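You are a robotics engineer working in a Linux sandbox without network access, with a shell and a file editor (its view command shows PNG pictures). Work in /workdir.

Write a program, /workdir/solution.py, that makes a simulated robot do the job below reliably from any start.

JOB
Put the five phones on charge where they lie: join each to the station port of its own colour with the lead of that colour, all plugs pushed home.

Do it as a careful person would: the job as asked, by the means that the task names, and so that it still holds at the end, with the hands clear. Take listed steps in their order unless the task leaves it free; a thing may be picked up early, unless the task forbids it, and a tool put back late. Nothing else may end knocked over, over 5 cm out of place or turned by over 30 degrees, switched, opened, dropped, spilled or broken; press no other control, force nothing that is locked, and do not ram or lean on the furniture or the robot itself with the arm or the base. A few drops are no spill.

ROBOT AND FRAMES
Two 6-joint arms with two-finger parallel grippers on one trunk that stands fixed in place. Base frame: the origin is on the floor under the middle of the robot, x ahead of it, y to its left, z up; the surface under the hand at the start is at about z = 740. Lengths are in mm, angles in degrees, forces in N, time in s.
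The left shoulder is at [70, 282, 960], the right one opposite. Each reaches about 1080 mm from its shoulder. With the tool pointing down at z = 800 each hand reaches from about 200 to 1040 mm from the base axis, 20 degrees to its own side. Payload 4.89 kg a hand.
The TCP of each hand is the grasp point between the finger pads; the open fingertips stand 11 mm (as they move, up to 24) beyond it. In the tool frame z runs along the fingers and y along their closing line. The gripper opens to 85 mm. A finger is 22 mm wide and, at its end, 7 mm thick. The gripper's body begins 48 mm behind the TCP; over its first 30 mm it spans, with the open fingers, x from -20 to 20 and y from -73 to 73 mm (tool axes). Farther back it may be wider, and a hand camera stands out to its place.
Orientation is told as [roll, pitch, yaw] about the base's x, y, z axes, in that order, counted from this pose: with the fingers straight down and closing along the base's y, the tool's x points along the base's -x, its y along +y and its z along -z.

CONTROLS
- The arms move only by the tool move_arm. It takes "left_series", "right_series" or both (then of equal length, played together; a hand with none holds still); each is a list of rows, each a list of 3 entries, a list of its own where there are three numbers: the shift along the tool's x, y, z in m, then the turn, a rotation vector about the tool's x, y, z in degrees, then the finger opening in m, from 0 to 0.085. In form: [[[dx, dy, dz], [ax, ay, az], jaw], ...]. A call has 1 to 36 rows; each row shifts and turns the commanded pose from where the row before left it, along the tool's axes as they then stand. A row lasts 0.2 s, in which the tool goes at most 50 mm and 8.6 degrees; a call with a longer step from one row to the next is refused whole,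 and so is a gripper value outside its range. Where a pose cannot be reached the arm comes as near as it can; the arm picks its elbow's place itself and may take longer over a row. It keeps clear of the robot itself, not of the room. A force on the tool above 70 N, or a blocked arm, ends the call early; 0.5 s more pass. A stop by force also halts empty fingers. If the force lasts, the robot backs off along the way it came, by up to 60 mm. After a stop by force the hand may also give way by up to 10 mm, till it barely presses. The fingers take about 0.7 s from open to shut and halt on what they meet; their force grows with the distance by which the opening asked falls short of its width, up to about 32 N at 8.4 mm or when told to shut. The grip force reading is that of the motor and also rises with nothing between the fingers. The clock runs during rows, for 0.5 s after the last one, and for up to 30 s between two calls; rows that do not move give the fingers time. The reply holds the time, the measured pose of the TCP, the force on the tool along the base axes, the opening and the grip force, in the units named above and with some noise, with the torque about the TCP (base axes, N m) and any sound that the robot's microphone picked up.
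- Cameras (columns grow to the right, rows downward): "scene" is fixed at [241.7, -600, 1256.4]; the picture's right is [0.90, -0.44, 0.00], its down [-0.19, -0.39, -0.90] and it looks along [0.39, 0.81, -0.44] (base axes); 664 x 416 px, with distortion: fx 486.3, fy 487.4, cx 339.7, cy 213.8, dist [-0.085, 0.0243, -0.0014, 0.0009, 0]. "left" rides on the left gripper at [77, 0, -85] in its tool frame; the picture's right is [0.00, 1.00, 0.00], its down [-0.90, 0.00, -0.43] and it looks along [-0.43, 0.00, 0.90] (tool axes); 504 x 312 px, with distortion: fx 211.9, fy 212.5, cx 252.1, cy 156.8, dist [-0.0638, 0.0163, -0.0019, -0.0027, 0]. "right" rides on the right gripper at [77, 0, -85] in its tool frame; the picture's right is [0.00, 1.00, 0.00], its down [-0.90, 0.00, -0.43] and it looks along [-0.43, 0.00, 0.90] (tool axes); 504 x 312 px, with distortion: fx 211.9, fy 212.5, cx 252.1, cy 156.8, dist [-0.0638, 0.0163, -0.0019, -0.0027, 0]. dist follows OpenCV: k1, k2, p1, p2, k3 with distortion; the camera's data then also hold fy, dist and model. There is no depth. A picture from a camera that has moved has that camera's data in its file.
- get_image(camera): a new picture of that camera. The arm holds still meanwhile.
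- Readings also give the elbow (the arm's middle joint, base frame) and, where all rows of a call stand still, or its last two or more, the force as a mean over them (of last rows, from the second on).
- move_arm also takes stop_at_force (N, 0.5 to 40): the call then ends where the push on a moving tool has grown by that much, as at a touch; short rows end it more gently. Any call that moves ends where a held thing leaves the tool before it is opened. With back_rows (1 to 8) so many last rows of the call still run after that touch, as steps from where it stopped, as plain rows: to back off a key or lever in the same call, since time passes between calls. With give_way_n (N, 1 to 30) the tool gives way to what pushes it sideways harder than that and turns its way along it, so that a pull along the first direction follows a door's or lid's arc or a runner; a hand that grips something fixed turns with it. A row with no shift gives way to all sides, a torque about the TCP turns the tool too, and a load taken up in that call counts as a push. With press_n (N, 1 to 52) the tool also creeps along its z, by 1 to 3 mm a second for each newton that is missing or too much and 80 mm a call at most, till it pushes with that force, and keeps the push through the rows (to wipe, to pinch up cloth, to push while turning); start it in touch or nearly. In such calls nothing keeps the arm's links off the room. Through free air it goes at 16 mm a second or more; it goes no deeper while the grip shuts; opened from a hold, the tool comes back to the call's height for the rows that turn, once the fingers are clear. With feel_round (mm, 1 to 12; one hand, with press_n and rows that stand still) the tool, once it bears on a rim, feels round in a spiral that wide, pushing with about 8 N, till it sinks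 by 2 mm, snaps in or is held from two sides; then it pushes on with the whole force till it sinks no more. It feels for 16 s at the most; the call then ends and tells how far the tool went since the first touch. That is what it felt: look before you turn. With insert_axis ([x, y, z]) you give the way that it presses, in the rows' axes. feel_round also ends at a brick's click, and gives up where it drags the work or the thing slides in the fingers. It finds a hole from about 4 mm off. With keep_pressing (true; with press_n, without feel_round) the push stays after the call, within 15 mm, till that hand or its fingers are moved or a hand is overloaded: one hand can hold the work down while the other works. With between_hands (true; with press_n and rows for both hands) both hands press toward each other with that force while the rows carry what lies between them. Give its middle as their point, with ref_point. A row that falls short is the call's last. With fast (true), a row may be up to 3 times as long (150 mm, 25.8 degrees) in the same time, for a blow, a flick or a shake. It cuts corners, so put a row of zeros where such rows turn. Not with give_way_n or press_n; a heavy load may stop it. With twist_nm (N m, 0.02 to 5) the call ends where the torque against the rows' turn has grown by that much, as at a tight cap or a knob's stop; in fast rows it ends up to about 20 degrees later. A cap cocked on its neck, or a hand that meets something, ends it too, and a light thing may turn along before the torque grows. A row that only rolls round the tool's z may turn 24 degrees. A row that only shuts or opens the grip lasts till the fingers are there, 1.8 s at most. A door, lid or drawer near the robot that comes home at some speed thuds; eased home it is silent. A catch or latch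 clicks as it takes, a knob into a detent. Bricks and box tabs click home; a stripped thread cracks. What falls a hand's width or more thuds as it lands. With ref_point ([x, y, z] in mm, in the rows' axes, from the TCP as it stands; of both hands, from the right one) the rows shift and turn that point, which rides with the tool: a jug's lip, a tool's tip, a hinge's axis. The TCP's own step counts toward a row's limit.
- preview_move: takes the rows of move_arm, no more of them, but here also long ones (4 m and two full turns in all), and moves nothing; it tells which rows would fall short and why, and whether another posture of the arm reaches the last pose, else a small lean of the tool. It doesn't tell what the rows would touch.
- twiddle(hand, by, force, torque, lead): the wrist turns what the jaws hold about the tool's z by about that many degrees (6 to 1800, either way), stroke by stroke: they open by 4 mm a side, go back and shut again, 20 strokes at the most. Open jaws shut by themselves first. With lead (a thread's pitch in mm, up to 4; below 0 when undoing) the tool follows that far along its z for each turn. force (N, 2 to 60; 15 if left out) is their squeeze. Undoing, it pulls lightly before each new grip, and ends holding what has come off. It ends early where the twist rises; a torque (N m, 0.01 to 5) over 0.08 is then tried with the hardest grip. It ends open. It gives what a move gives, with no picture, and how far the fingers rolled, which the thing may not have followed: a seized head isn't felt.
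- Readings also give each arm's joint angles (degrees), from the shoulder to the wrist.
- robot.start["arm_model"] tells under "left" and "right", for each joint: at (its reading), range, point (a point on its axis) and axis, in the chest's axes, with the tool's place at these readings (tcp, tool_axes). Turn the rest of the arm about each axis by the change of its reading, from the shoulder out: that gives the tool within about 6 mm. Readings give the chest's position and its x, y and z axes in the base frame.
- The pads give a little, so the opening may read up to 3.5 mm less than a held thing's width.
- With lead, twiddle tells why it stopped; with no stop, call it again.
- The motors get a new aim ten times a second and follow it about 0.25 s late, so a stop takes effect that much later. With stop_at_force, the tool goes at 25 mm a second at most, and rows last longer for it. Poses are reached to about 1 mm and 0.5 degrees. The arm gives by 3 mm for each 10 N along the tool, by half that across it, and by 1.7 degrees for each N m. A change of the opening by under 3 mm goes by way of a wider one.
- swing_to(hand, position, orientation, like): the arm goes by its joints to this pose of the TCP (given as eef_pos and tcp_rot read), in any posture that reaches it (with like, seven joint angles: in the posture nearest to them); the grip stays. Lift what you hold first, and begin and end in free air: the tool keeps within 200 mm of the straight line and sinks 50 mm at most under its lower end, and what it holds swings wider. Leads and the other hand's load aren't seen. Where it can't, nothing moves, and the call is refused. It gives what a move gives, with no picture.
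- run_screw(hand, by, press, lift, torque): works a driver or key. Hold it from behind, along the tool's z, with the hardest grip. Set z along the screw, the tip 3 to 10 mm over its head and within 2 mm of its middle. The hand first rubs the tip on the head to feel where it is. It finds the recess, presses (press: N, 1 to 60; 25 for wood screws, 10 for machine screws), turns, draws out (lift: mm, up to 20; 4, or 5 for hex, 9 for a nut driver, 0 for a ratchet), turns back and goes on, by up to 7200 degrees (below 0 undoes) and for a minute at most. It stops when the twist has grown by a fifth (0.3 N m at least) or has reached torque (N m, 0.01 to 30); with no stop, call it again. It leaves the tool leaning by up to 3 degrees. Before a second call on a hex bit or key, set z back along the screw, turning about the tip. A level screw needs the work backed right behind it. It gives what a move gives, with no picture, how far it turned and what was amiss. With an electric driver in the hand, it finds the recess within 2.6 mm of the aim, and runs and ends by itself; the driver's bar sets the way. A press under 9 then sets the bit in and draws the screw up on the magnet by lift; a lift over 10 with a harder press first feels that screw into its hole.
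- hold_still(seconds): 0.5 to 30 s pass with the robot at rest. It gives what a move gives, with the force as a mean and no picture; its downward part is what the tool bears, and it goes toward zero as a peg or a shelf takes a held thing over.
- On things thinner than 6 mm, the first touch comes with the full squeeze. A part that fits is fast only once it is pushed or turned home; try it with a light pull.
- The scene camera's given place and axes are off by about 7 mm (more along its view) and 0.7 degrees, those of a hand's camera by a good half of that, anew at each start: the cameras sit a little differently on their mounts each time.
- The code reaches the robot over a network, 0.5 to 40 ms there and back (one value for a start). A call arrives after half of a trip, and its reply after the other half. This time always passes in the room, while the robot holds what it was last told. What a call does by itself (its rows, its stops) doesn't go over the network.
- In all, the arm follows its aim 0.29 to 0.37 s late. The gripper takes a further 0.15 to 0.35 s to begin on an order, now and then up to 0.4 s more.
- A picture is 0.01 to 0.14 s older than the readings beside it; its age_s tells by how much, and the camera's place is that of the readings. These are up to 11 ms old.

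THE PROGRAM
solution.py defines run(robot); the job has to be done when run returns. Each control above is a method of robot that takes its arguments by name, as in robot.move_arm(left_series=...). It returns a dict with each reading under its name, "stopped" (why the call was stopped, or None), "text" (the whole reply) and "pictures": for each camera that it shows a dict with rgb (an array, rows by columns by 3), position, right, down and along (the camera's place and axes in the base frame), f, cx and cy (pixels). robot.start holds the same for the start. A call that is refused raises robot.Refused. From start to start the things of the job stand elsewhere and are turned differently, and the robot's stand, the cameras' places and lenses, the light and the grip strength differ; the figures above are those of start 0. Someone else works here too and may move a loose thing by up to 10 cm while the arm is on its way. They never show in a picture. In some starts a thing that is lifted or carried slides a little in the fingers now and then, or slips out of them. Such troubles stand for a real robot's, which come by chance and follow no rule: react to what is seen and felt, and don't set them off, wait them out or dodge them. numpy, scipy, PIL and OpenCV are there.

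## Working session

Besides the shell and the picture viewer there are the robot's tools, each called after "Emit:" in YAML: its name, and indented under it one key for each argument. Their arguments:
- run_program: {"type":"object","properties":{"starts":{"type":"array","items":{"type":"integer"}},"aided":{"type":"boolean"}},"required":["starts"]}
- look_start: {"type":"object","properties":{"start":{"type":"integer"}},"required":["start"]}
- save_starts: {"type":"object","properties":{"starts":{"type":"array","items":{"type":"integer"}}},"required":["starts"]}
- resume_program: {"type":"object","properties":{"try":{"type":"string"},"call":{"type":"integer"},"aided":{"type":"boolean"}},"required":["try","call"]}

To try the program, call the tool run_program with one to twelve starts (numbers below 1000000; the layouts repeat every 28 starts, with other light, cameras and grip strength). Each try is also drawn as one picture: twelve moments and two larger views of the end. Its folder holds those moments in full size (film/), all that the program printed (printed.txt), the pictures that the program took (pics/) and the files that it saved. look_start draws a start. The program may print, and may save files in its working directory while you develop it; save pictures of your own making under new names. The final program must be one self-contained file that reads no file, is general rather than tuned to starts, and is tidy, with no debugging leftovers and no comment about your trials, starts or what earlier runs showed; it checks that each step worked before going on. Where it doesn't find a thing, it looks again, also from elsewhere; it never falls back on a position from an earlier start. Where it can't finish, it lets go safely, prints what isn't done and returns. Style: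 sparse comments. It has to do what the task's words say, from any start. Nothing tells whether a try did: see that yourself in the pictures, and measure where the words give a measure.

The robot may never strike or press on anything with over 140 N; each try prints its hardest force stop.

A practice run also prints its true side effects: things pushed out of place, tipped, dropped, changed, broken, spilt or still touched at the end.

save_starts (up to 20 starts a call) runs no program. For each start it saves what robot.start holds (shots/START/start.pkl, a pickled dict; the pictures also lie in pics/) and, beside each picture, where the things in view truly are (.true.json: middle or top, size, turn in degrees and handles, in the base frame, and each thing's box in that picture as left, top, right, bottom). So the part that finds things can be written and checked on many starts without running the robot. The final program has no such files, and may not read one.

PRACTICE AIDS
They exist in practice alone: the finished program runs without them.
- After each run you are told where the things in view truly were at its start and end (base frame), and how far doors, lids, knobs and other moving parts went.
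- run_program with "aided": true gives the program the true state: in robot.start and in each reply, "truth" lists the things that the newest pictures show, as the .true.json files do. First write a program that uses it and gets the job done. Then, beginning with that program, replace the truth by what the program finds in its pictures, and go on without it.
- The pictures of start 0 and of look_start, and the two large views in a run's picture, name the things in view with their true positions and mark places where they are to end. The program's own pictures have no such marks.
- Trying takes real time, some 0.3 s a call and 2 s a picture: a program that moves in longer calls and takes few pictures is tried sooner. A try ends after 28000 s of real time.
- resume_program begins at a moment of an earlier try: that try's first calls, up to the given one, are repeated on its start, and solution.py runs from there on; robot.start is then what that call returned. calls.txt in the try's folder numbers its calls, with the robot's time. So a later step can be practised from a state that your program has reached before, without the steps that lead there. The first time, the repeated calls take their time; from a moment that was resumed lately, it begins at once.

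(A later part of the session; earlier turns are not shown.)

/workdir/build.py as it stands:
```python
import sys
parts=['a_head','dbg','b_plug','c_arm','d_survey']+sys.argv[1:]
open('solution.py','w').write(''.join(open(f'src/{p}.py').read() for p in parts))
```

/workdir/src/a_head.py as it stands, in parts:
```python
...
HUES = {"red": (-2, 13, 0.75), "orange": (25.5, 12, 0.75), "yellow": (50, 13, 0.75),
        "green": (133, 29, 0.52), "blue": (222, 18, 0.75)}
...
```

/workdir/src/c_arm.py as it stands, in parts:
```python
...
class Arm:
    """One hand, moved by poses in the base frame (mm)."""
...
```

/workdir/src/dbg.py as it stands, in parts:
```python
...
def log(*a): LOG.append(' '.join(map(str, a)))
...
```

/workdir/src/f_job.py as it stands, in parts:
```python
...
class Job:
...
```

```bash
cd /workdir; cat src/f_job.py
```

```text
HANGING, SAG = 345.0, 0.35
# A lead let down along this path (distance, height of the held plug) comes to lie stretched out.
LAYING = ((50, HANGING), (60, 290), (120, 230), (200, 140), (245, 75))
# In the station's frame, from a lead's port: where it touches down, the way it is laid, the line it lies along.
LANE_END, LANE_HEADING = (-300.0, 100.0), -20.0
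LANE = np.array([[0, 0], [-140, -15], [-205, 20], [-270, 115]], float)
SIDINGS = {"left": (-385.0, -20.0), "right": (-385.0, -370.0)}


def plan_leads(lying, aside, blockers, harm):
    """The steps that may come first, as (cost of the best order that begins so, colour, into its lane or aside)."""
    @lru_cache(None)
    def steps(lying, aside):
        found = []
        for colour in sorted(lying):
            rest = lying - {colour}
            lifting = sum(harm.get((other, colour), 0) for other in rest)
            found.append((lifting + 40 * len(blockers[colour] & rest) + cheapest(rest, aside), colour, True))
            if len(aside) < 3:
                found.append((lifting + 8 + 2 * len(aside) + cheapest(rest, aside + (colour,)), colour, False))
        for k, colour in enumerate(aside):
            cost = 10 * (len(aside) - 1 - k) + 40 * len(blockers[colour] & lying)
            found.append((cost + cheapest(lying, aside[:k] + aside[k + 1:]), colour, True))
        return found

    def cheapest(lying, aside):
        return min(steps(lying, aside), default=(0,))[0]

    return steps(frozenset(lying), tuple(aside))


class Job:
    def __init__(self, robot):
        self.robot = robot
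        self.arms = {side: Arm(robot, side) for side in HANDS}
        self.parked = set()
        self.station = None
        self.last_seen = {}
        self.aside = {}
        self.setbacks = dict.fromkeys(HUES, 0)

    # Moving about

    def park(self, arm):
        if arm.side not in self.parked:
            rest = [500, arm.sign * 400, TABLE_Z + 290]
            arm.follow([(self.risen(arm, 210), None), (rest, tool_axes())], jaw=OPEN, step=48)
            self.parked.add(arm.side)

    def risen(self, arm, height):
        return arm.aim + UP * max(0.0, TABLE_Z + height - arm.aim[2])

    def use(self, side):
        for other in self.arms.values():
            if other.side != side:
                self.park(other)
        self.parked.discard(side)
        return self.arms[side]

    def arm_for(self, *places):
        """The arm that has less far to reach; the one at work keeps a small preference."""
        def reach(side):
            arm = self.arms[side]
            beyond = arm.sign * places[0][1] < 25 - CROSSING
            return max(norm((place - arm.shoulder)[:2]) for place in places) + 40 * (side in self.parked) + 1000 * beyond
        return self.use(min(HANDS, key=reach))

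    def fly(self, arm, position, axes, jaw=None):
        """Goes to a pose, keeping the fingers above phones and leads on the way."""
        height = TABLE_Z + 125
        poses = [(position, axes)]
        if position[2] < height:
            poses.insert(0, (np.array([position[0], position[1], height]), axes))
        if arm.aim[2] < height - 3:
            poses.insert(0, (self.risen(arm, 125), None))
        return arm.follow(poses, jaw=jaw, step=45, rest=1) and norm(arm.position - position) < 6

    def look_down(self, arm, place, height, lean=-11):
        axes = tool_axes(self.station.heading, lean)
        self.fly(arm, np.array([place[0], place[1], TABLE_Z + height]) - axes @ CAMERA_PLACE, axes, jaw=OPEN)
        return arm.look()

    # Finding things

    def find_station(self):
        for arm in self.arms.values():
            arm.camera.white = measure_white(View(self.robot.start["pictures"][arm.side], arm.camera))
        plates, views = {}, []
        for x, y, z, lean in ((580, 220, 960, 32), (520, 320, 1000, 25), (640, 160, 930, 38)):
            for arm in self.arms.values():
                arm.move([x, 60 + arm.sign * y, z], tool_axes(0, lean), rest=1)
                views.append(arm.look())
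            plates = find_plates(views)
            if len(plates) == len(HUES):
                break
        log("plates", plates)  #DBG
        if not plates:
            return False
        low, high = (pick(place[1] for place in plates.values()) for pick in (min, max))
        divide = float(np.clip(30.0, low + 150, high - 150))
        views, found, slots = {side: [] for side in HANDS}, {}, {}
        for shift in (0, 35, -35):
            for side, span in (("left", (divide, high + 55)), ("right", (low, divide))):
                views[side] += tour(self.use(side), plates, np.add(span, shift))
                found[side] = survey(self.arms[side].camera, views[side], plates)
            for key in {*found["left"], *found["right"]}:
                places, counts = zip(*(seen[key] for seen in found.values() if key in seen))
                slots[key] = np.average(places, 0, np.square(counts))
            if all(found.values()) and len(slots) == 2 * len(HUES):
                break
        for (_, kind), place in slots.items():
            place[2] = TABLE_Z + SLOT_RISE[kind]
        if all(found.values()) and sum(kind == "wide" for _, kind in slots) >= 2:
            self.station = Station(slots)
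        return self.station is not None

    def refind_phone(self, key):
        station, slot = self.station, self.station.slots[key]
        arm = self.arm_for(slot)
        for yaw, lean in ((0, 32), (20, 24), (-20, 24)):
            self.fly(arm, *viewpoint(slot - UP * 12, 190, station.heading + yaw, lean), jaw=OPEN)
            view = arm.look()
            pixel = find_slot(view, *key, slot, station.across, (5, 5))
            place = view.at_height(pixel, slot[2]) if pixel is not None else find_phone([view], key[0], slot, station.across)
            log("phone", key, slot, place)  #DBG
            if place is not None:
                change = station.local(place) - station.local(slot)
                if abs(change[0]) > 1.2 or abs(change[1]) > 0.5:
                    station.slots[key] = place
                return

    def settle_phone(self, key):
        """Eases a phone that juts out of its cradle back against the stop."""
        station = self.station
        if station.standing_out(key) > 2.5:
            arm, home = self.arm_for(station.slots[key]), station.slots[key] + station.inward * station.standing_out(key)
            grip = UP * (FINGER_REACH - 5) - station.inward * FINGER_HALF
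            start = station.slots[key] + grip - station.inward * 10
            if self.fly(arm, start, tool_axes(station.heading), jaw=0):
                arm.move(home + grip + station.inward, step=2.5, stop_at_force=6)
                arm.move(start, step=10)
                station.slots[key] = home
            self.refind_phone(key)

    def map_leads(self, colours):
        """The points that each lead covers in front of the station, and how the leads lie over each other."""
        station = self.station
        middle = station.at(-185, 30, 3)
        view = self.look_down(self.arm_for(middle), middle, 380, -9)
        grid = plane_grid(middle, station.inward, station.across, (174, 400), 1.5)
        free, points, harm = ~station.hides(view, grid), {}, {}
        for colour in colours:
            mask = view.sample(view.mask(colour), grid) * free
            labels, _ = ndimage.label(mask > 0.25, np.ones((3, 3)))
            lead = np.isin(labels, np.flatnonzero(np.bincount(labels.ravel())[1:] > 20) + 1)
            points[colour] = station.local(grid[lead])[:, :2]
            blur = ndimage.gaussian_filter(mask, 4)
            if blur.max() > 0.45:
                self.last_seen[colour, "wide"] = grid[np.unravel_index(blur.argmax(), blur.shape)]
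        for first, second in combinations(colours, 2):
            touching = points[first][cKDTree(points[second]).query(points[first])[0] < 6]
            if len(touching):
                place = station.at(*touching.mean(0))
                view = self.look_down(self.arm_for(place), place, 190, -16)
                harm.update(find_crossings(view, (first, second), place, station))
        return points, harm

    def locate(self, key, destination):
        """Gives the arm, the plug and a view of it from straight above, or None."""
        station, (colour, kind) = self.station, key
        port = station.local(station.slots[colour, "wide"])[1]
        stops = [(station.at(-110, port + 40), 260), (station.at(-280, port + 40), 260)]
        stops += [(station.at(x, y), 280) for x in (-90, -320) for y in (-200, 20, 240)]
        known = (colour, "wide") if kind == "cable" else key
        if known in self.last_seen:
            stops.insert(0, (self.last_seen[known], 205))
        find, close_looks = find_cable if kind == "cable" else find_plugs, []
        while stops and len(close_looks) < 5:
            place, height = stops.pop(0)
            place = place - station.inward * max(0.0, station.local(place)[0] + 25)
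            if height < 250:
                if any(norm((place - earlier)[:2]) < 12 for earlier in close_looks):
                    continue
                close_looks.append(place)
            arm = self.arm_for(place, destination)
            view = self.look_down(arm, place, height)
            plugs = find(view, colour, place + station.inward * 0.1 * height, (0.6 * height, 1.1 * height), station)
            self.last_seen.update({(colour, plug.kind): plug.middle for plug in plugs.values()})
            if kind in plugs:
                middle = plugs[kind].middle
                if height < 250 and norm((middle - place)[:2]) < (25 if station.among_loops(place) else 50):
                    return arm, plugs[kind], view
                stops.insert(0, (middle, 205))
        return None

    def gaps(self, keys):
        """Looks down on these slots, two at a time: how far each plug stands out, or None if it is not there."""
        station, gaps = self.station, {}
        keys = sorted(keys, key=lambda key: station.slots[key][1])
        while keys:
            near = [key for key in keys if norm(station.slots[key] - station.slots[keys[0]]) < 90]
            place = station.at(-55, np.mean([station.local(station.slots[key])[1] for key in near]))
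            view = self.look_down(self.arm_for(place), place, 235, 10)
            gaps.update({key: seating_gap(view, station.seated_plug(key)) for key in near})
            keys = [key for key in keys if key not in near]
        return gaps

    # Handling plugs

    def take(self, arm, grasp, overhead):
        """Looks again from close by and takes the plug; gives the hold, or None."""
        station, plug = self.station, grasp.plug
        height = 85 if station.among_loops(plug.middle) else 38
        if not self.fly(arm, grasp.above(height), grasp.axes, jaw=60):
            return None
        if plug.kind == "cable":
            return Hold(arm, plug, False) if self.close_on(arm, grasp, height) else None
        plug = measure_plug([overhead, arm.look()], plug)
        if plug is None:
            return None
        grasp = grasp.renewed(plug)
        if grasp.clearance(station) < 1.0 or not self.close_on(arm, grasp, height):
            return None
        # The pads square the plug up; its height, pitch and lengthwise place stay as they lay.
        side = arm.axes[:, 1] * np.sign(arm.axes[:, 1] @ grasp.flat[:, 1])
        ahead = grasp.frame[:, 0] - side * (grasp.frame[:, 0] @ side)
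        ahead /= norm(ahead)
        middle = plug.middle - side * ((plug.middle - arm.position) @ side)
        held = Plug(plug.colour, plug.kind, middle, np.stack([ahead, side, np.cross(ahead, side)], 1))
        sound = grasp.fit_to_insert and abs(arm.width - plug.shape.width - 0.6) < 1.6
        sound = sound and arm.position[2] - grasp.position[2] < 2.2
        if sound:
            seen = fit_plug([arm.look()], held, (3, 1, 0, 0, 0, 0), (0.8, 0.5))
            log("in hand", (seen.middle - held.middle) @ held.axes, seen.misfit)  #DBG
            if seen is not None and seen.misfit < 0.1:
                offset = (seen.middle - held.middle) @ held.axes
                sound = abs(offset[0]) < 3.0 and abs(offset[1]) < 2.0
                held = held.shifted([0, 0.6 * offset[1], 0, 0, 0, 0])
        return Hold(arm, held, sound)

    def close_on(self, arm, grasp, height):
        """Narrows the fingers at this height, comes down gently and grips; says whether they hold something."""
        above = grasp.above(height)
        arm.follow([(above, grasp.axes)] * 3 + [(grasp.above(20), None)], jaw=grasp.opening, step=12, rest=2)
        arm.move(grasp.position, step=6, stop_at_force=4)
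        if arm.stopped:
            arm.move(arm.aim + UP * 0.4)
        short = arm.position[2] - grasp.position[2]
        if 0.7 < short < 1.8 and not arm.stopped:
            arm.move(arm.aim - UP * 0.8, step=6, stop_at_force=4)
        if short < 4.0:
            arm.grip(0, 3)
            log("gripped %.1f short %.1f" % (arm.width, arm.position[2] - grasp.position[2]))  #DBG
            if 2.0 < arm.width < grasp.plug.shape.width + 2.5:
                return True
        self.let_go(arm, max(grasp.opening, arm.width + 4), height)
        return False

    def take_seated(self, key, gap):
        plug = self.station.seated_plug(key).shifted([-gap, 0, 0, 0, 0, 0])
        arm, grasp = self.arm_for(plug.middle), Grasp(plug, GRIP_LEANS[key[1]][0], GRIP_BEHIND[key[1]] + 2, 3.5)
        if self.fly(arm, grasp.above(60), grasp.axes, jaw=grasp.opening) and self.close_on(arm, grasp, 60):
            return Hold(arm, plug, False)
        return None

    def let_go(self, arm, opening, rise=45):
        arm.grip(opening, 2)
        arm.move(arm.aim - arm.aim_axes[:, 2] * rise, step=15)

    def put_down(self, hold, place, heading):
        arm, rest = hold.arm, lying(*hold.key, place, heading).middle
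        position, axes = hold.pose(rest, heading)
        position[2] = max(position[2], TABLE_Z + 0.8 - (gripper_points(arm.width) @ axes.T)[:, 2].min())
        arm.move(position + UP * 12, axes, step=20)
        arm.move(position, step=5, stop_at_force=3)
        self.let_go(arm, hold.shape.width + 10)
        self.last_seen[hold.key] = rest

    def hang_and_lay(self, hold, end, heading):
        """Lifts the whole lead clear and lets it down stretched out, its free plug first, at end."""
        arm, station = hold.arm, self.station
        other = (hold.key[0], OTHER_END[hold.key[1]])
        x, y, _ = station.local(self.last_seen.get(other, hold.plug().middle))
        top = station.at(np.clip(x, -360, -110), y, HANGING)
        arm.follow([(arm.aim - arm.aim_axes[:, 2] * 15, None), hold.pose(top, hold.plug().heading)], step=25)
        if hold.lost():
            return False
        path = [hold.pose(end + turn("z", heading) @ [along, 0, height], heading) for along, height in LAYING]
        arm.glide(*path[0])
        self.last_seen[other] = end + station.inward * 30
        if not hold.lost():
            arm.follow(path[1:], step=22)
        return not hold.lost()

    def swing_round(self, hold, goal, heading):
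        """Carries the second plug of a lead over whatever is plugged in already, turning it as it goes."""
        arm, station = hold.arm, self.station
        plug, height = hold.plug(), SLOT_RISE["small"] + 28
        x, y, _ = station.local(plug.middle)
        half_turned = heading + 0.6 * (wrap(plug.heading - station.heading) - wrap(heading - station.heading))
        poses = [(arm.aim - arm.aim_axes[:, 2] * 15, None),
                 hold.pose(station.at(min(x + 45, -95), y, height), half_turned),
                 hold.pose(station.at(min(goal[0], -95), goal[1], height), heading),
                 hold.pose(station.at(*goal, height), heading)]
        arm.follow(poses, step=20)
        return not hold.lost()

    def push(self, hold, newtons, seconds, far_enough, **options):
        """Pushes the plug toward its slot till the force is there; gives the depth of its nose."""
        arm, station = hold.arm, self.station

        def depth():
            return (hold.plug().points([hold.shape.tip, 0, 0]) - station.slots[hold.key]) @ station.inward

        for _ in range(4):
            before = depth()
            arm.press(station.inward, newtons, seconds, **options)
            log("    nose", (hold.plug().points([hold.shape.tip, 0, 0]) - station.slots[hold.key]) @ station.axes)  #DBG
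            if options or -arm.force @ station.inward > 0.75 * newtons or not before + 0.4 < depth() < far_enough:
                break
        return depth()

    def insert(self, hold):
        """Pushes the plug home. A light first push tells whether its nose has found the slot, a snap that it is in."""
        arm, station, shape = hold.arm, self.station, hold.shape
        mouth = station.slots[hold.key] + UP * SAG
        position, axes = hold.pose(mouth - station.inward * (shape.tip + 2), station.heading)
        arm.move(position - station.inward * 12, axes, step=15)
        seen = fit_plug([arm.look()], hold.plug(), (3, 1, 0, 0, 0, 0), (0.8, 0.5), rear_only=True)  #DBG
        log("before insert", seen and (seen.middle - hold.plug().middle) @ hold.plug().axes, seen and seen.misfit)  #DBG
        for feel in ({}, {"feel_round": 4}):
            arm.move(position, axes, step=3, rest=2)
            for _ in range(2):
                miss = (arm.position - position) @ station.axes * [0, 1, 1]
                if norm(miss) < 0.6:
                    break
                arm.move(arm.aim - station.axes @ miss * 0.7, step=4, rest=1)
            snaps = arm.snaps
            depth = self.push(hold, 7, 1.4, 2.0) if not hold.lost() else 0.0
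            if feel and depth < 1.6 and not hold.lost():
                depth = self.push(hold, 12, 1.2, 2.0, **feel)
            if depth > 1.6:
                for newtons in (15, 19):
                    depth = self.push(hold, newtons, 1.6, shape.nose + 4)
                    if arm.snaps > snaps:
                        self.let_go(arm, shape.width + 8)
                        station.seated.add(hold.key)
                        self.setbacks[hold.key[0]] = 0
                        return True
            arm.move(arm.aim - station.inward * (max(depth, 0) + 8), step=3, rest=1)
            if hold.lost():
                break
        arm.move(arm.aim - station.inward * 15, step=8)
        return False

    # The job

    def pick(self, key, destination, most_clutter):
        found = self.locate(key, destination)
        if found is None:
            return None
        arm, plug, view = found
        grasp, clutter = plan_grasp(arm, plug, view, self.station)
        log("grasp", plug, grasp and grasp.options, clutter)  #DBG
        return self.take(arm, grasp, view) if grasp is not None and clutter <= most_clutter else None

    def choose_lead(self, loose):
        """The loose lead to handle next, and whether it goes into its lane or aside."""
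        station = self.station
        lying = [colour for colour in loose if colour not in self.aside]
        points, harm = self.map_leads(lying) if lying else ({}, {})
        line = np.vstack([np.linspace(a, b, 20) for a, b in zip(LANE, LANE[1:])])
        blockers = {}
        for colour in loose:
            lane = cKDTree(line + station.local(station.slots[colour, "wide"])[:2])
            blockers[colour] = {other for other in lying if (lane.query(points[other])[0] < 32).sum() > 8}
        steps = plan_leads(lying, [colour for colour in self.aside if colour in loose], blockers, harm)
        log("blockers", {c: b - {c} for c, b in blockers.items()}, "harm", {k: round(v) for k, v in harm.items()}, "cost", round(min(steps)[0]))  #DBG
        return min(steps, key=lambda step: step[0] + 7 * self.setbacks[step[1]] - 0.5 * step[2])[1:]

    def lay_in_lane(self, hold):
        """Lays a lead out from its port and plugs it in there, or else leaves the plug ready for a better grip."""
        station = self.station
        port = station.local(station.slots[hold.key])[1]
        if self.hang_and_lay(hold, station.at(LANE_END[0], port + LANE_END[1]), station.heading + LANE_HEADING):
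            if not (hold.sound and self.insert(hold)) and not hold.lost():
                self.put_down(hold, station.at(-75, port), station.heading)

    def lay_aside(self, hold):
        """Lays a lead along the table's edge; each further one reaches out beyond those under it."""
        station, side = self.station, hold.arm.side
        x, y = SIDINGS[side]
        y = max([y] + [taken + 60 for where, taken in self.aside.values() if where == side])
        if self.hang_and_lay(hold, station.at(x, y), station.heading + 90):
            self.put_down(hold, station.at(x, y + 300), station.heading + 90)
            self.aside[hold.key[0]] = side, y

    def start_lead(self, loose):
        """Plugs one more lead into the station, or clears the way for that."""
        colour, into_lane = self.choose_lead(loose)
        port, setbacks = self.station.slots[colour, "wide"], self.setbacks[colour]
        log("=== start", colour, into_lane, setbacks, "t %.0f" % max(a.reply["clock"] for a in self.arms.values()))  #DBG
        kind = "cable" if setbacks % 3 == 2 else "wide"
        hold = self.pick((colour, kind), port, 6 + 6 * setbacks)
        self.aside.pop(colour, None)
        if hold is None or into_lane or kind == "cable":
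            self.setbacks[colour] += 1
        if hold is not None and into_lane and kind == "wide" and hold.forward:
            self.lay_in_lane(hold)
        elif hold is not None:
            self.lay_aside(hold)
        return colour, hold

    def finish_lead(self, key):
        """Plugs in the free end of a lead whose other end is seated."""
        station, colour = self.station, key[0]
        log("=== finish", key, self.setbacks[colour], "t %.0f" % max(a.reply["clock"] for a in self.arms.values()))  #DBG
        setbacks = self.setbacks[colour]
        self.setbacks[colour] += 1
        if key[1] == "small":
            if setbacks >= 3:
                return colour, self.start_over(colour)
            self.refind_phone(key)
            self.settle_phone(key)
        slot = station.local(station.slots[key])
        hold = self.pick(key, station.slots[key], 4 + 10 * setbacks)
        if hold is None:
            return colour, None
        if hold.sound and self.swing_round(hold, (slot[0] - hold.shape.tip - 24, slot[1]), station.heading):
            if self.insert(hold):
                return colour, hold
        if not hold.lost():
            side = 1 if key[1] == "small" else -1
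            anchor = station.local(station.slots[colour, OTHER_END[key[1]]])[1]
            place, heading = (-215, anchor + 85 * side), station.heading + 90 * side
            if self.swing_round(hold, place, heading):
                self.put_down(hold, station.at(*place), heading)
        return colour, hold

    def start_over(self, colour):
        """Unplugs a lead from the station and lays it out anew."""
        key = (colour, "wide")
        hold = self.take_seated(key, 0.0)
        if hold is not None:
            self.station.seated.discard(key)
            hold.arm.move(hold.arm.aim - self.station.inward * 35, step=3)
            self.last_seen.pop((colour, "small"), None)
            self.lay_in_lane(hold)
        return hold

    def inspect(self, keys):
        """Checks these slots, pushes home what stands out; says whether all was well."""
        station, well = self.station, True
        for key, gap in self.gaps(keys).items():
            if gap is None:
                well = well and key not in station.seated
                station.seated.discard(key)
                continue
            station.seated.add(key)
            if gap > 1.8:
                well = False
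                hold = self.take_seated(key, gap)
                if hold is None:
                    station.seated.discard(key)
                else:
                    self.push(hold, 15, 2.0, hold.shape.nose + 4)
                    self.let_go(hold.arm, hold.shape.width + 8)
        return well

    def order(self):
        """From left to right, but a lead that spans another's slots waits for it and comes to lie over it."""
        slots = self.station.slots
        spans = {colour: sorted(self.station.local(slots[colour, kind])[1] for kind in SHAPES)
                 for colour in HUES if all((colour, kind) in slots for kind in SHAPES)}
        return sorted(spans, key=lambda colour: -spans[colour][0])

    def plug_all(self):
        station, order = self.station, self.order()
        for colour in order:
            self.settle_phone((colour, "small"))
        pops, rounds = 0, dict.fromkeys(order, 0)
        for _ in range(80):
            if max(a.reply["clock"] for a in self.arms.values()) > 1500: return  #DBG
            colours = [colour for colour in order if rounds[colour] < 12]
            missing = [(colour, kind) for colour in colours for kind in SHAPES if (colour, kind) not in station.seated]
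            loose = [colour for colour in colours if all((colour, kind) in missing for kind in SHAPES)]
            if not missing:
                if self.inspect(station.seated):
                    return
                continue
            colour, hold = self.start_lead(loose) if loose else self.finish_lead(missing[0])
            rounds[colour] += 1
            if hold is not None and hold.key not in station.seated and hold.arm.jaw == 0:
                log("LOST", hold.key)  #DBG
                self.last_seen[hold.key] = hold.plug().middle
                self.let_go(hold.arm, 30, 30)
                if norm(self.last_seen[hold.key] - station.slots[hold.key]) < 50:
                    self.inspect([hold.key])
            if sum(arm.pops for arm in self.arms.values()) > pops:
                pops = sum(arm.pops for arm in self.arms.values())
                self.inspect(station.seated)

    def finish(self):
        """Sets down what a hand may still hold and takes both hands clear."""
        for arm in self.arms.values():
            if arm.jaw == 0 and arm.width > 1.5:
                arm.move([*arm.aim[:2], TABLE_Z + FINGER_REACH + 3], step=5, stop_at_force=3)
                self.let_go(arm, arm.width + 10)
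            self.park(arm)


def run(robot):
    job = Job(robot)
    try:
        if job.find_station():
            job.plug_all()
    except (robot.Refused, ValueError, cv2.error) as trouble:
        print(f"Could not go on: {trouble}")
        import traceback; traceback.print_exc()  #DBG
    finally:  #DBG
        dump()  #DBG
    job.finish()
    seated = job.station.seated if job.station else set()
    missing = [f"{kind} {colour} plug" for colour in HUES for kind in SHAPES if (colour, kind) not in seated]
    print("Not plugged in: " + ", ".join(missing) if missing else "All five phones are on charge.")
```

```bash
cd /workdir; ls runs | tr '\n' ' '; echo; cat rounds.sh brief.sh; cat ins.py; cat ed.py
```

```text
002_start1 004_start1 005_start1 006_start3 007_start3 008_start3 009_start3 010_start3 011_start27 011_start3 012_start0 012_start10 012_start11 012_start12 012_start13 012_start2 012_start4 012_start5 012_start6 012_start7 012_start8 012_start9 013_start11 013_start14 013_start15 013_start16 013_start17 013_start18 013_start19 013_start2 013_start20 013_start21 013_start22 013_start23 
#!/bin/bash
for d in runs/$1*; do echo "${d#runs/}: $(grep -E "===|LOST|thud|pop|left the|DROP" $d/log.txt | sed -E "s/=== start (.)[a-z]* True ([0-9]+).*/\1\2/; s/=== start (.)[a-z]* False ([0-9]+).*/\1\2aside/; s/=== finish \('(.)[a-z]*', '(.)[a-z]*'\) ([0-9]+).*/\U\1\E\2\3/; s/.*(thud|pop|LOST|left the|DROP).*/[\1]/" | tr '\n' ' ')"; done
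#!/bin/bash
d=$(ls -d runs/$1 | head -1); f=$d/log.txt; [ -f $f ] || f=$d/printed.txt
grep -E "===|heard|grasp|gripped|in hand|close|stopped|Not|All five|LOST|blockers|Error|Trace|File|reach|left the|${3:-zzzz}" $f | cut -c1-${2:-170}
import sys,re,glob,os,numpy as np
rows=[]
for d in sorted(glob.glob(f'runs/{sys.argv[1]}*')):
    f=d+'/log.txt' if os.path.exists(d+'/log.txt') else d+'/printed.txt'
    cur=None;key=None;last=''
    for l in open(f):
        m=re.match(r"grasp <(\w+) (\w+)",l)
        if m: key=m[1],m[2]
        if l.startswith('before insert'): cur=dict(run=d[5:],key=key,push=[],snap=False); rows.append(cur)
        if l.startswith('==='): cur=None
        if cur is not None and 'press_n' in l: last=l; cur['side']=l.strip()[0]; cur['snap']|='snap' in l
        m=re.match(r"\s+nose \[(.*)\]",l)
        if m and cur is not None:
            F=np.array(re.search(r"F\[(.*?)\]",last)[1].split(),float)
            cur['push'].append((re.search(r"'press_n': (\d+)",last)[1]+('f' if 'feel' in last.split('}')[0] else ''),np.array(m[1].split(),float),F))
np.set_printoptions(precision=2,suppress=True)
for kind in('wide','small'):
  for side in 'lr':
    R=[r for r in rows if r['key'][1]==kind and r.get('side')==side and r['snap']]
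    if not R: continue
    N=np.array([r['push'][-1][1] for r in R]);F=np.array([r['push'][-1][2] for r in R]);N0=np.array([r['push'][0][1] for r in R])
    print(kind,side,len(R),'first',N0.mean(0),N0.std(0),'last',N.mean(0),N.std(0),'F',F.mean(0),F.std(0))
for r in rows:
    if any(p[0] not in ('7','15') for p in r['push']) or not r['snap']: print(r['run'],r['key'],r.get('side'),r['snap'],' '.join(f"{p[0]}{p[1].round(1)}" for p in r['push']))
print(len(rows))
def sub(path, old, new, count=1):
    path='src/'+path+'.py'; s=open(path).read()
    assert s.count(old)>=1, (path, old)
    open(path,'w').write(s.replace(old,new,count))
def cut(path, start, end, new):
    path='src/'+path+'.py'; s=open(path).read()
    i=s.index(start); j=s.index(end,i+1) if end else len(s)
    open(path,'w').write(s[:i]+new+s[j:])
```

```bash
cd /workdir; cat runs/01[23]*/log.txt runs/01[23]*/printed.txt 2>/dev/null | grep -a " rows " | sed -E 's/.* t[0-9]+\.[0-9] //' | sed -E 's/[0-9.]+/N/g' | cut -c1-150 | sort | uniq -c | sort -rn | head -30
```

```text
   5019  
    228  heard: snap
     28 stopped in row N (left hand): the force on the tool changed by as much as w 
      7 stopped in row N (right hand): the force on the tool changed by as much as  
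      2  heard: pop
      1 stopped in row N (right hand): it sank and bears again, or is held from two the right tool went since the first touch: [N, N, -N] | heard: snap
      1 stopped in row N (right hand): it sank and bears again, or is held from two the right tool went since the first touch: [N, -N, N] | heard: snap
      1 stopped in row N (right hand): it sank and bears again, or is held from two the right tool went since the first touch: [N, -N, -N] | heard: snap
      1 stopped in row N (left hand): it sank and bears again, or is held from two  the left tool went since the first touch: [N, N, N] | heard: snap
```

```bash
cd /workdir; python3 - <<'E'
import glob,re,os,numpy as np
for tag in ('before insert','in hand'):
    R=[]
    for d in sorted(glob.glob('runs/01[23]*')):
        f=d+'/log.txt' if os.path.exists(d+'/log.txt') else d+'/printed.txt'
        for l in open(f):
            m=re.match(r"grasp <(\w+) (\w+)",l)
            if m: key=m[1],m[2]
            m=re.match(tag+r" \[(.*)\] ([\d.e-]+)",l)
            if m: R.append((d[5:],key,np.array(m[1].split(),float),float(m[2])))
    for kind in ('wide','small'):
        A=np.array([np.append(r[2],r[3]) for r in R if r[1][1]==kind])
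        print(tag,kind,len(A),A.mean(0).round(3),A.std(0).round(3),A.min(0).round(3),A.max(0).round(3))
        m=A.mean(0)
        for r in R:
            if r[1][1]==kind and (abs(r[2][0]-m[0])>1.5 or abs(r[2][1]-m[1])>0.8 or r[3]>0.08): print('   ',r)
E
grep -h "pop" runs/01[23]*/log.txt runs/012*/printed.txt 2>/dev/null | cut -c1-250; grep -l pop runs/01[23]*/*.txt
```

```text
before insert wide 117 [0.103 0.143 0.    0.054] [0.85  0.297 0.    0.056] [-3.2   -0.6   -0.     0.006] [ 2.17   0.94  -0.     0.298]
    ('012_start10', ('green', 'wide'), array([-0.39,  0.75,  0.  ]), 0.29848749660096136)
    ('012_start10', ('red', 'wide'), array([-0.48,  0.09,  0.  ]), 0.23601433120668922)
    ('012_start12', ('blue', 'wide'), array([-0.57,  0.64, -0.  ]), 0.1165550518341955)
    ('012_start12', ('green', 'wide'), array([ 0.65,  0.35, -0.  ]), 0.08988820169025076)
    ('012_start12', ('red', 'wide'), array([-0.29,  0.26, -0.  ]), 0.12783579361160702)
    ('012_start2', ('green', 'wide'), array([-2.32, -0.16,  0.  ]), 0.06354075345995731)
    ('012_start2', ('blue', 'wide'), array([-2.13, -0.38, -0.  ]), 0.025878949000931937)
    ('012_start4', ('blue', 'wide'), array([ 0.44,  0.11, -0.  ]), 0.10859393374372706)
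    ('012_start4', ('green', 'wide'), array([ 0.17, -0.3 ,  0.  ]), 0.13984271676260582)
    ('012_start4', ('red', 'wide'), array([ 0.08, -0.36,  0.  ]), 0.11849545115211206)
    ('012_start5', ('orange', 'wide'), array([-1.52,  0.38,  0.  ]), 0.006674900183294354)
    ('012_start6', ('blue', 'wide'), array([0.17, 0.3 , 0.  ]), 0.09175189592115732)
    ('012_start6', ('red', 'wide'), array([ 0.16,  0.09, -0.  ]), 0.08406453204466913)
    ('012_start6', ('yellow', 'wide'), array([-2.69,  0.01, -0.  ]), 0.04712683651865681)
    ('012_start8', ('orange', 'wide'), array([ 1.64,  0.32, -0.  ]), 0.007578292021637429)
    ('012_start9', ('blue', 'wide'), array([-0.61,  0.03, -0.  ]), 0.14072495001244217)
    ('012_start9', ('yellow', 'wide'), array([ 2.17,  0.12, -0.  ]), 0.01552120081542129)
    ('012_start9', ('orange', 'wide'), array([-1.59, -0.41,  0.  ]), 0.009065100228447068)
    ('013_start11', ('green', 'wide'), array([-0.74,  0.08,  0.  ]), 0.08356207637561022)
    ('013_start14', ('yellow', 'wide'), array([ 0.11,  0.04, -0.  ]), 0.10953740943777572)
    ('013_start14', ('green', 'wide'), array([ 0.04, -0.12,  0.  ]), 0.1828446109872025)
    ('013_start14', ('red', 'wide'), array([ 0.61,  0.09, -0.  ]), 0.18282189011945993)
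    ('013_start16', ('red', 'wide'), array([-0.01,  0.08,  0.  ]), 0.12338263341992176)
    ('013_start18', ('blue', 'wide'), array([-0.25, -0.01,  0.  ]), 0.136584067725985)
    ('013_start18', ('green', 'wide'), array([-0.75,  0.28,  0.  ]), 0.18649659833122545)
    ('013_start18', ('red', 'wide'), array([-0.8 ,  0.22,  0.  ]), 0.20497778833097027)
    ('013_start19', ('blue', 'wide'), array([0.02, 0.84, 0.  ]), 0.08767782708696202)
    ('013_start19', ('red', 'wide'), array([0.34, 0.24, 0.  ]), 0.1545784303384606)
    ('013_start19', ('green', 'wide'), array([ 0.17,  0.27, -0.  ]), 0.19756213261496705)
    ('013_start2', ('orange', 'wide'), array([ 1.71,  0.26, -0.  ]), 0.01445640723221702)
    ('013_start2', ('red', 'wide'), array([ 0.21,  0.12, -0.  ]), 0.10280149767301777)
    ('013_start2', ('yellow', 'wide'), array([-3.2 , -0.17,  0.  ]), 0.0196402996087687)
    ('013_start20', ('blue', 'wide'), array([0.42, 0.66, 0.  ]), 0.13279992308864313)
    ('013_start21', ('blue', 'wide'), array([-0.05,  0.38,  0.  ]), 0.14247140459903967)
    ('013_start21', ('orange', 'wide'), array([-0.14,  0.73, -0.  ]), 0.09017202049990714)
    ('013_start22', ('green', 'wide'), array([-0.57,  0.32,  0.  ]), 0.120260795034748)
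before insert small 118 [-0.389  0.194  0.     0.139] [1.221 0.53  0.    0.115] [-4.23  -1.34   0.     0.009] [5.69  1.5   0.    0.618]
    ('012_start0', ('yellow', 'small'), array([-1.25, -0.28, -0.  ]), 0.13224623501250093)
    ('012_start0', ('red', 'small'), array([-1.14, -0.46, -0.  ]), 0.12872096490167242)
    ('012_start0', ('green', 'small'), array([-0.74, -0.28, -0.  ]), 0.10244099432986867)
    ('012_start0', ('orange', 'small'), array([ 0.72, -1.34,  0.  ]), 0.05822345011204376)
    ('012_start0', ('blue', 'small'), array([-0.69, -1.08,  0.  ]), 0.0357111617763893)
    ('012_start10', ('yellow', 'small'), array([-4.23,  0.26,  0.  ]), 0.2699408001592217)
    ('012_start10', ('red', 'small'), array([-2.83,  0.86, -0.  ]), 0.31304328216402644)
    ('012_start10', ('green', 'small'), array([ 2.71,  1.1 , -0.  ]), 0.10149514208737417)
    ('012_start10', ('orange', 'small'), array([-1.58,  0.5 ,  0.  ]), 0.23044178250433067)
    ('012_start10', ('blue', 'small'), array([-2.26,  1.5 ,  0.  ]), 0.32250687498784997)
    ('012_start11', ('red', 'small'), array([-0.58, -0.1 ,  0.  ]), 0.1411391718174308)
    ('012_start11', ('green', 'small'), array([-0.63,  0.12,  0.  ]), 0.16214714669720004)
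    ('012_start11', ('orange', 'small'), array([-0.31, -0.53, -0.  ]), 0.08509498473078099)
    ('012_start11', ('blue', 'small'), array([-0.09, -0.1 ,  0.  ]), 0.1875398970782994)
    ('012_start12', ('yellow', 'small'), array([-0.74,  1.04, -0.  ]), 0.15405000806846428)
    ('012_start12', ('red', 'small'), array([-1.35,  0.66, -0.  ]), 0.15889633977452583)
    ('012_start12', ('green', 'small'), array([5.69, 0.51, 0.  ]), 0.09502773384750646)
    ('012_start12', ('orange', 'small'), array([-1.1 ,  1.01,  0.  ]), 0.12436731293234976)
    ('012_start12', ('blue', 'small'), array([-2.95,  1.03,  0.  ]), 0.2002078760232755)
    ('012_start13', ('red', 'small'), array([ 0.19, -0.04,  0.  ]), 0.21608536072619705)
    ('012_start13', ('green', 'small'), array([-0.01, -0.  ,  0.  ]), 0.2976684319172684)
    ('012_start2', ('green', 'small'), array([-1.67,  1.27,  0.  ]), 0.6177365834972616)
    ('012_start2', ('blue', 'small'), array([ 1.34, -0.24, -0.  ]), 0.044109886934605776)
    ('012_start4', ('yellow', 'small'), array([ 1.06, -0.26,  0.  ]), 0.09947508396824432)
    ('012_start4', ('red', 'small'), array([-0.36,  0.23, -0.  ]), 0.3395815172314309)
    ('012_start4', ('green', 'small'), array([0.76, 0.61, 0.  ]), 0.411066211477189)
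    ('012_start4', ('orange', 'small'), array([ 0.81, -0.06,  0.  ]), 0.08924743801459331)
    ('012_start4', ('blue', 'small'), array([0.43, 0.61, 0.  ]), 0.18287458436383672)
    ('012_start5', ('blue', 'small'), array([-1.18,  1.  ,  0.  ]), 0.01858546549856508)
    ('012_start6', ('red', 'small'), array([-1.4 , -0.07,  0.  ]), 0.1396187414851474)
    ('012_start6', ('green', 'small'), array([-1.11, -0.04, -0.  ]), 0.2912384427537914)
    ('012_start6', ('blue', 'small'), array([-0.66, -0.31,  0.  ]), 0.08059078916602126)
    ('012_start7', ('yellow', 'small'), array([-0.53,  0.12, -0.  ]), 0.14346884362069603)
    ('012_start7', ('red', 'small'), array([-0.65,  0.37,  0.  ]), 0.08102098959391266)
    ('012_start7', ('green', 'small'), array([-1.19,  0.6 , -0.  ]), 0.08150465006244795)
    ('012_start8', ('green', 'small'), array([-0.79,  0.77, -0.  ]), 0.153970604827137)
    ('012_start9', ('yellow', 'small'), array([-0.95,  0.39, -0.  ]), 0.11821005755828654)
    ('012_start9', ('red', 'small'), array([-1.45,  0.31,  0.  ]), 0.08411887790767604)
    ('012_start9', ('orange', 'small'), array([-1.17, -0.58,  0.  ]), 0.20340324680472527)
    ('012_start9', ('blue', 'small'), array([-0.65, -0.64,  0.  ]), 0.06028532827371492)
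    ('013_start11', ('yellow', 'small'), array([-0.02, -0.39,  0.  ]), 0.1279117851444013)
    ('013_start11', ('red', 'small'), array([-0.33,  0.06, -0.  ]), 0.17612134749499705)
    ('013_start11', ('green', 'small'), array([-0.48, -0.01,  0.  ]), 0.16827708548284295)
    ('013_start11', ('orange', 'small'), array([ 0.64, -0.41, -0.  ]), 0.16000016800096012)
    ('013_start14', ('yellow', 'small'), array([-0.92, -0.42, -0.  ]), 0.2593090512410338)
    ('013_start14', ('red', 'small'), array([-1.61, -0.51, -0.  ]), 0.307316574931155)
    ('013_start14', ('green', 'small'), array([-0.08, -0.05,  0.  ]), 0.37193999586529014)
    ('013_start14', ('orange', 'small'), array([ 0.53, -0.88,  0.  ]), 0.18267556048391034)
    ('013_start14', ('blue', 'small'), array([ 0.88, -0.51,  0.  ]), 0.22169326872871223)
    ('013_start15', ('green', 'small'), array([-1.37,  0.69,  0.  ]), 0.1069950310648815)
    ('013_start16', ('red', 'small'), array([-0.15, -0.06,  0.  ]), 0.13402184722128593)
    ('013_start16', ('green', 'small'), array([-0.55, -0.03, -0.  ]), 0.17799963920290826)
    ('013_start16', ('orange', 'small'), array([ 0.54, -0.76, -0.  ]), 0.029676230020786214)
    ('013_start16', ('blue', 'small'), array([ 0.33, -0.66,  0.  ]), 0.06988723287843746)
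    ('013_start17', ('red', 'small'), array([-0.26,  0.54,  0.  ]), 0.08858174925981553)
    ('013_start18', ('yellow', 'small'), array([-0.29, -0.36,  0.  ]), 0.39370443821457174)
    ('013_start18', ('red', 'small'), array([-0.78,  0.03,  0.  ]), 0.3629640175940495)
    ('013_start18', ('green', 'small'), array([-0.01,  0.36,  0.  ]), 0.4144452077907998)
    ('013_start18', ('orange', 'small'), array([ 0.6 , -0.42, -0.  ]), 0.22960998446541248)
    ('013_start18', ('blue', 'small'), array([ 0.01, -0.07,  0.  ]), 0.29272552405427066)
    ('013_start19', ('yellow', 'small'), array([-1.87,  0.21, -0.  ]), 0.2775253826195896)
    ('013_start19', ('red', 'small'), array([-1.87, -0.11, -0.  ]), 0.27782416114968106)
    ('013_start19', ('green', 'small'), array([-1.73,  0.48, -0.  ]), 0.3456614477765206)
    ('013_start19', ('orange', 'small'), array([-0.69, -0.2 , -0.  ]), 0.13642801210213787)
    ('013_start19', ('blue', 'small'), array([-2.22, -0.02,  0.  ]), 0.1802604278592393)
    ('013_start2', ('yellow', 'small'), array([ 1.23, -0.43,  0.  ]), 0.05461331805193444)
    ('013_start2', ('red', 'small'), array([1.47, 0.12, 0.  ]), 0.11893766794338073)
    ('013_start2', ('green', 'small'), array([ 1.25, -0.3 , -0.  ]), 0.1401106990459623)
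    ('013_start2', ('orange', 'small'), array([ 1.84, -0.36, -0.  ]), 0.023734264234685026)
    ('013_start20', ('yellow', 'small'), array([-0.07,  0.4 ,  0.  ]), 0.22671316576043118)
    ('013_start20', ('red', 'small'), array([-0.38,  0.31,  0.  ]), 0.14489475130715454)
    ('013_start20', ('orange', 'small'), array([-1.3 , -0.39, -0.  ]), 0.16579234305314133)
    ('013_start21', ('yellow', 'small'), array([-0.5 ,  0.45,  0.  ]), 0.12601709851715606)
    ('013_start21', ('red', 'small'), array([0.36, 0.5 , 0.  ]), 0.08828063515062255)
    ('013_start21', ('green', 'small'), array([-1.11,  0.63,  0.  ]), 0.16161010334268067)
    ('013_start21', ('orange', 'small'), array([0.48, 0.95, 0.  ]), 0.4145643713898169)
    ('013_start21', ('blue', 'small'), array([-1.32,  1.4 , -0.  ]), 0.19086820056961448)
    ('013_start22', ('red', 'small'), array([-0.67,  0.53,  0.  ]), 0.20535287797224816)
    ('013_start22', ('green', 'small'), array([-2.39,  0.47, -0.  ]), 0.35935086539140854)
    ('013_start22', ('orange', 'small'), array([-2.13,  0.5 ,  0.  ]), 0.0278262266842175)
    ('013_start23', ('yellow', 'small'), array([1.29, 0.34, 0.  ]), 0.034873000293604635)
    ('013_start23', ('red', 'small'), array([ 0.57, -0.04, -0.  ]), 0.09887275239383754)
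    ('013_start23', ('green', 'small'), array([1.61, 0.47, 0.  ]), 0.20249025164015758)
    ('013_start23', ('orange', 'small'), array([ 1.93,  0.39, -0.  ]), 0.01165475795169328)
in hand wide 140 [0.55  0.276 0.    0.046] [0.565 0.455 0.    0.032] [-2.38  -1.16  -0.     0.008] [ 2.26   1.44  -0.     0.184]
    ('012_start0', ('blue', 'wide'), array([ 1.41, -0.69, -0.  ]), 0.04707892363169675)
    ('012_start0', ('orange', 'wide'), array([ 0.55, -0.57,  0.  ]), 0.04185401985690757)
    ('012_start0', ('yellow', 'wide'), array([0.14, 1.28, 0.  ]), 0.012417320737542356)
    ('012_start10', ('green', 'wide'), array([1.31, 0.64, 0.  ]), 0.15959387359340024)
    ('012_start12', ('green', 'wide'), array([ 1.61,  0.59, -0.  ]), 0.11923706453819775)
    ('012_start13', ('yellow', 'wide'), array([ 0.94, -0.55, -0.  ]), 0.016485091406597263)
    ('012_start2', ('green', 'wide'), array([-1.41,  0.79, -0.  ]), 0.08230075153177302)
    ('012_start2', ('orange', 'wide'), array([-2.38,  0.26, -0.  ]), 0.06156090092821078)
    ('012_start2', ('blue', 'wide'), array([ 1.09,  0.54, -0.  ]), 0.09272883660285255)
    ('012_start2', ('blue', 'wide'), array([1.3 , 0.63, 0.  ]), 0.10343172835711194)
    ('012_start4', ('green', 'wide'), array([ 1.62, -0.16, -0.  ]), 0.11020648797758253)
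    ('012_start6', ('blue', 'wide'), array([ 1.13,  0.38, -0.  ]), 0.12056878615121601)
    ('012_start6', ('red', 'wide'), array([0.74, 1.23, 0.  ]), 0.04792075774622515)
    ('012_start6', ('yellow', 'wide'), array([-0.24,  1.44, -0.  ]), 0.009192882600402418)
    ('012_start8', ('green', 'wide'), array([ 0.67,  1.14, -0.  ]), 0.03204408981024912)
    ('012_start8', ('red', 'wide'), array([0.02, 1.16, 0.  ]), 0.019837161679595143)
    ('012_start9', ('blue', 'wide'), array([ 1.22, -0.48,  0.  ]), 0.08531555756177515)
    ('013_start14', ('yellow', 'wide'), array([ 0.85, -0.54,  0.  ]), 0.041536070747907085)
    ('013_start14', ('green', 'wide'), array([ 1.76, -0.17,  0.  ]), 0.10351405305145314)
    ('013_start14', ('red', 'wide'), array([ 1.01, -0.66,  0.  ]), 0.05238508779736714)
    ('013_start16', ('blue', 'wide'), array([-0.03, -1.16,  0.  ]), 0.030197363641149815)
    ('013_start17', ('green', 'wide'), array([0.84, 0.32, 0.  ]), 0.0857387589676591)
    ('013_start18', ('green', 'wide'), array([ 2.26,  0.48, -0.  ]), 0.17574489955629494)
    ('013_start19', ('blue', 'wide'), array([ 1.16, -0.47,  0.  ]), 0.09416743764823879)
    ('013_start19', ('green', 'wide'), array([ 0.86,  0.07, -0.  ]), 0.1842727235670579)
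    ('013_start2', ('green', 'wide'), array([ 1.1 ,  0.06, -0.  ]), 0.1137982869964593)
    ('013_start20', ('blue', 'wide'), array([ 0.6, -0.1, -0. ]), 0.09094758421298917)
    ('013_start21', ('blue', 'wide'), array([ 0.89,  0.71, -0.  ]), 0.08438837901300444)
    ('013_start22', ('green', 'wide'), array([1.25, 0.53, 0.  ]), 0.082017223836108)
in hand small 119 [-0.037  0.083  0.     0.024] [1.812 0.443 0.    0.015] [-1.889e+01 -8.000e-01  0.000e+00  1.000e-02] [1.14  1.13  0.    0.129]
    ('012_start0', ('red', 'small'), array([0.48, 1.11, 0.  ]), 0.0163812255777927)
    ('012_start0', ('orange', 'small'), array([ 0.89,  1.05, -0.  ]), 0.015593567777566746)
    ('012_start0', ('blue', 'small'), array([ 0.75,  1.07, -0.  ]), 0.021876049286045026)
    ('012_start10', ('green', 'small'), array([-0.28, -0.8 , -0.  ]), 0.02231906440863814)
    ('012_start2', ('green', 'small'), array([-18.89,   0.59,   0.  ]), 0.12879541493498936)
    ('012_start7', ('red', 'small'), array([-2.45,  0.08, -0.  ]), 0.051497242411366995)
    ('012_start7', ('green', 'small'), array([-1.59, -0.04,  0.  ]), 0.06271689536546525)
    ('012_start8', ('yellow', 'small'), array([-2.34,  0.26,  0.  ]), 0.033058399922745854)
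    ('013_start14', ('orange', 'small'), array([ 0.74,  1.13, -0.  ]), 0.012766248325172074)
    ('013_start14', ('blue', 'small'), array([0.75, 1.06, 0.  ]), 0.020559754462358026)
    ('013_start2', ('green', 'small'), array([ 0.03,  0.28, -0.  ]), 0.08506341935245966)
  l 12 rows  -> [759.7  92.2 792.6] [-0.1, -10.0, 0.2] F[-0.4  1.  -1.1] w16.3 t426.1  heard: pop
  r 12 rows  -> [ 763.7 -156.   793.7] [-0.1, -10.2, 0.2] F[ 0.8 -1.  -0.3] w16.2 t579.3  heard: pop
runs/012_start2/printed.txt
```

```bash
cd /workdir; cp -r src src_013; cat > src/h_test.py <<'E'


# ---- dev only: exercise the recovery paths
_run, _init, _finish_lead, _play = run, Job.__init__, Job.finish_lead, Arm.play
T = {}
def run(robot):
    seed = int(abs(robot.start['left_eef_pos'][0] * 10) + abs(robot.start['right_eef_pos'][1] * 1000))
    rng = T['rng'] = np.random.default_rng(seed)
    cs = list(rng.permutation(list(HUES)))
    T.update(pinch=cs[:MODE[0]], over=cs[5 - MODE[1]:], moves=0, drops=set(rng.choice(np.arange(1, 30), MODE[2], replace=False).tolist()))
    log('TEST', T['pinch'], T['over'], T['drops'])
    _run(robot)
def init(self, robot):
    _init(self, robot)
    for c in T['pinch']: self.setbacks[c] = 2
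def finish_lead(self, key):
    if key[0] in T['over'] and key[1] == 'small':
        T['over'].remove(key[0]); self.setbacks[key[0]] = 3
    return _finish_lead(self, key)
def play(self, rows, **options):
    if self.jaw == 0 and self.width > 2 and not options and len(rows) >= 10:
        T['moves'] += 1
        if T['moves'] in T['drops']:
            k = int(T['rng'].integers(1, len(rows) - 6))
            rows = [[s, t, (self.width + 12) / 1000 if k <= i < k + 3 else j] for i, (s, t, j) in enumerate(rows)][:k + 6]
            log('DROP at row', k)
            _play(self, rows)
            self.stopped = 'test drop'
            self.aim, self.aim_axes, self.doubt = self.position, self.axes, 3.0
            return
    _play(self, rows, **options)
Job.__init__, Job.finish_lead, Arm.play = init, finish_lead, play
MODE = (1, 1, 2)
E
sed -i 's/> 1500: return  #DBG/> 2500: return  #DBG/' src/f_job.py
python3 build.py e_grasp f_job h_test; python3 -c "import solution"
```

```text
(no output)
```

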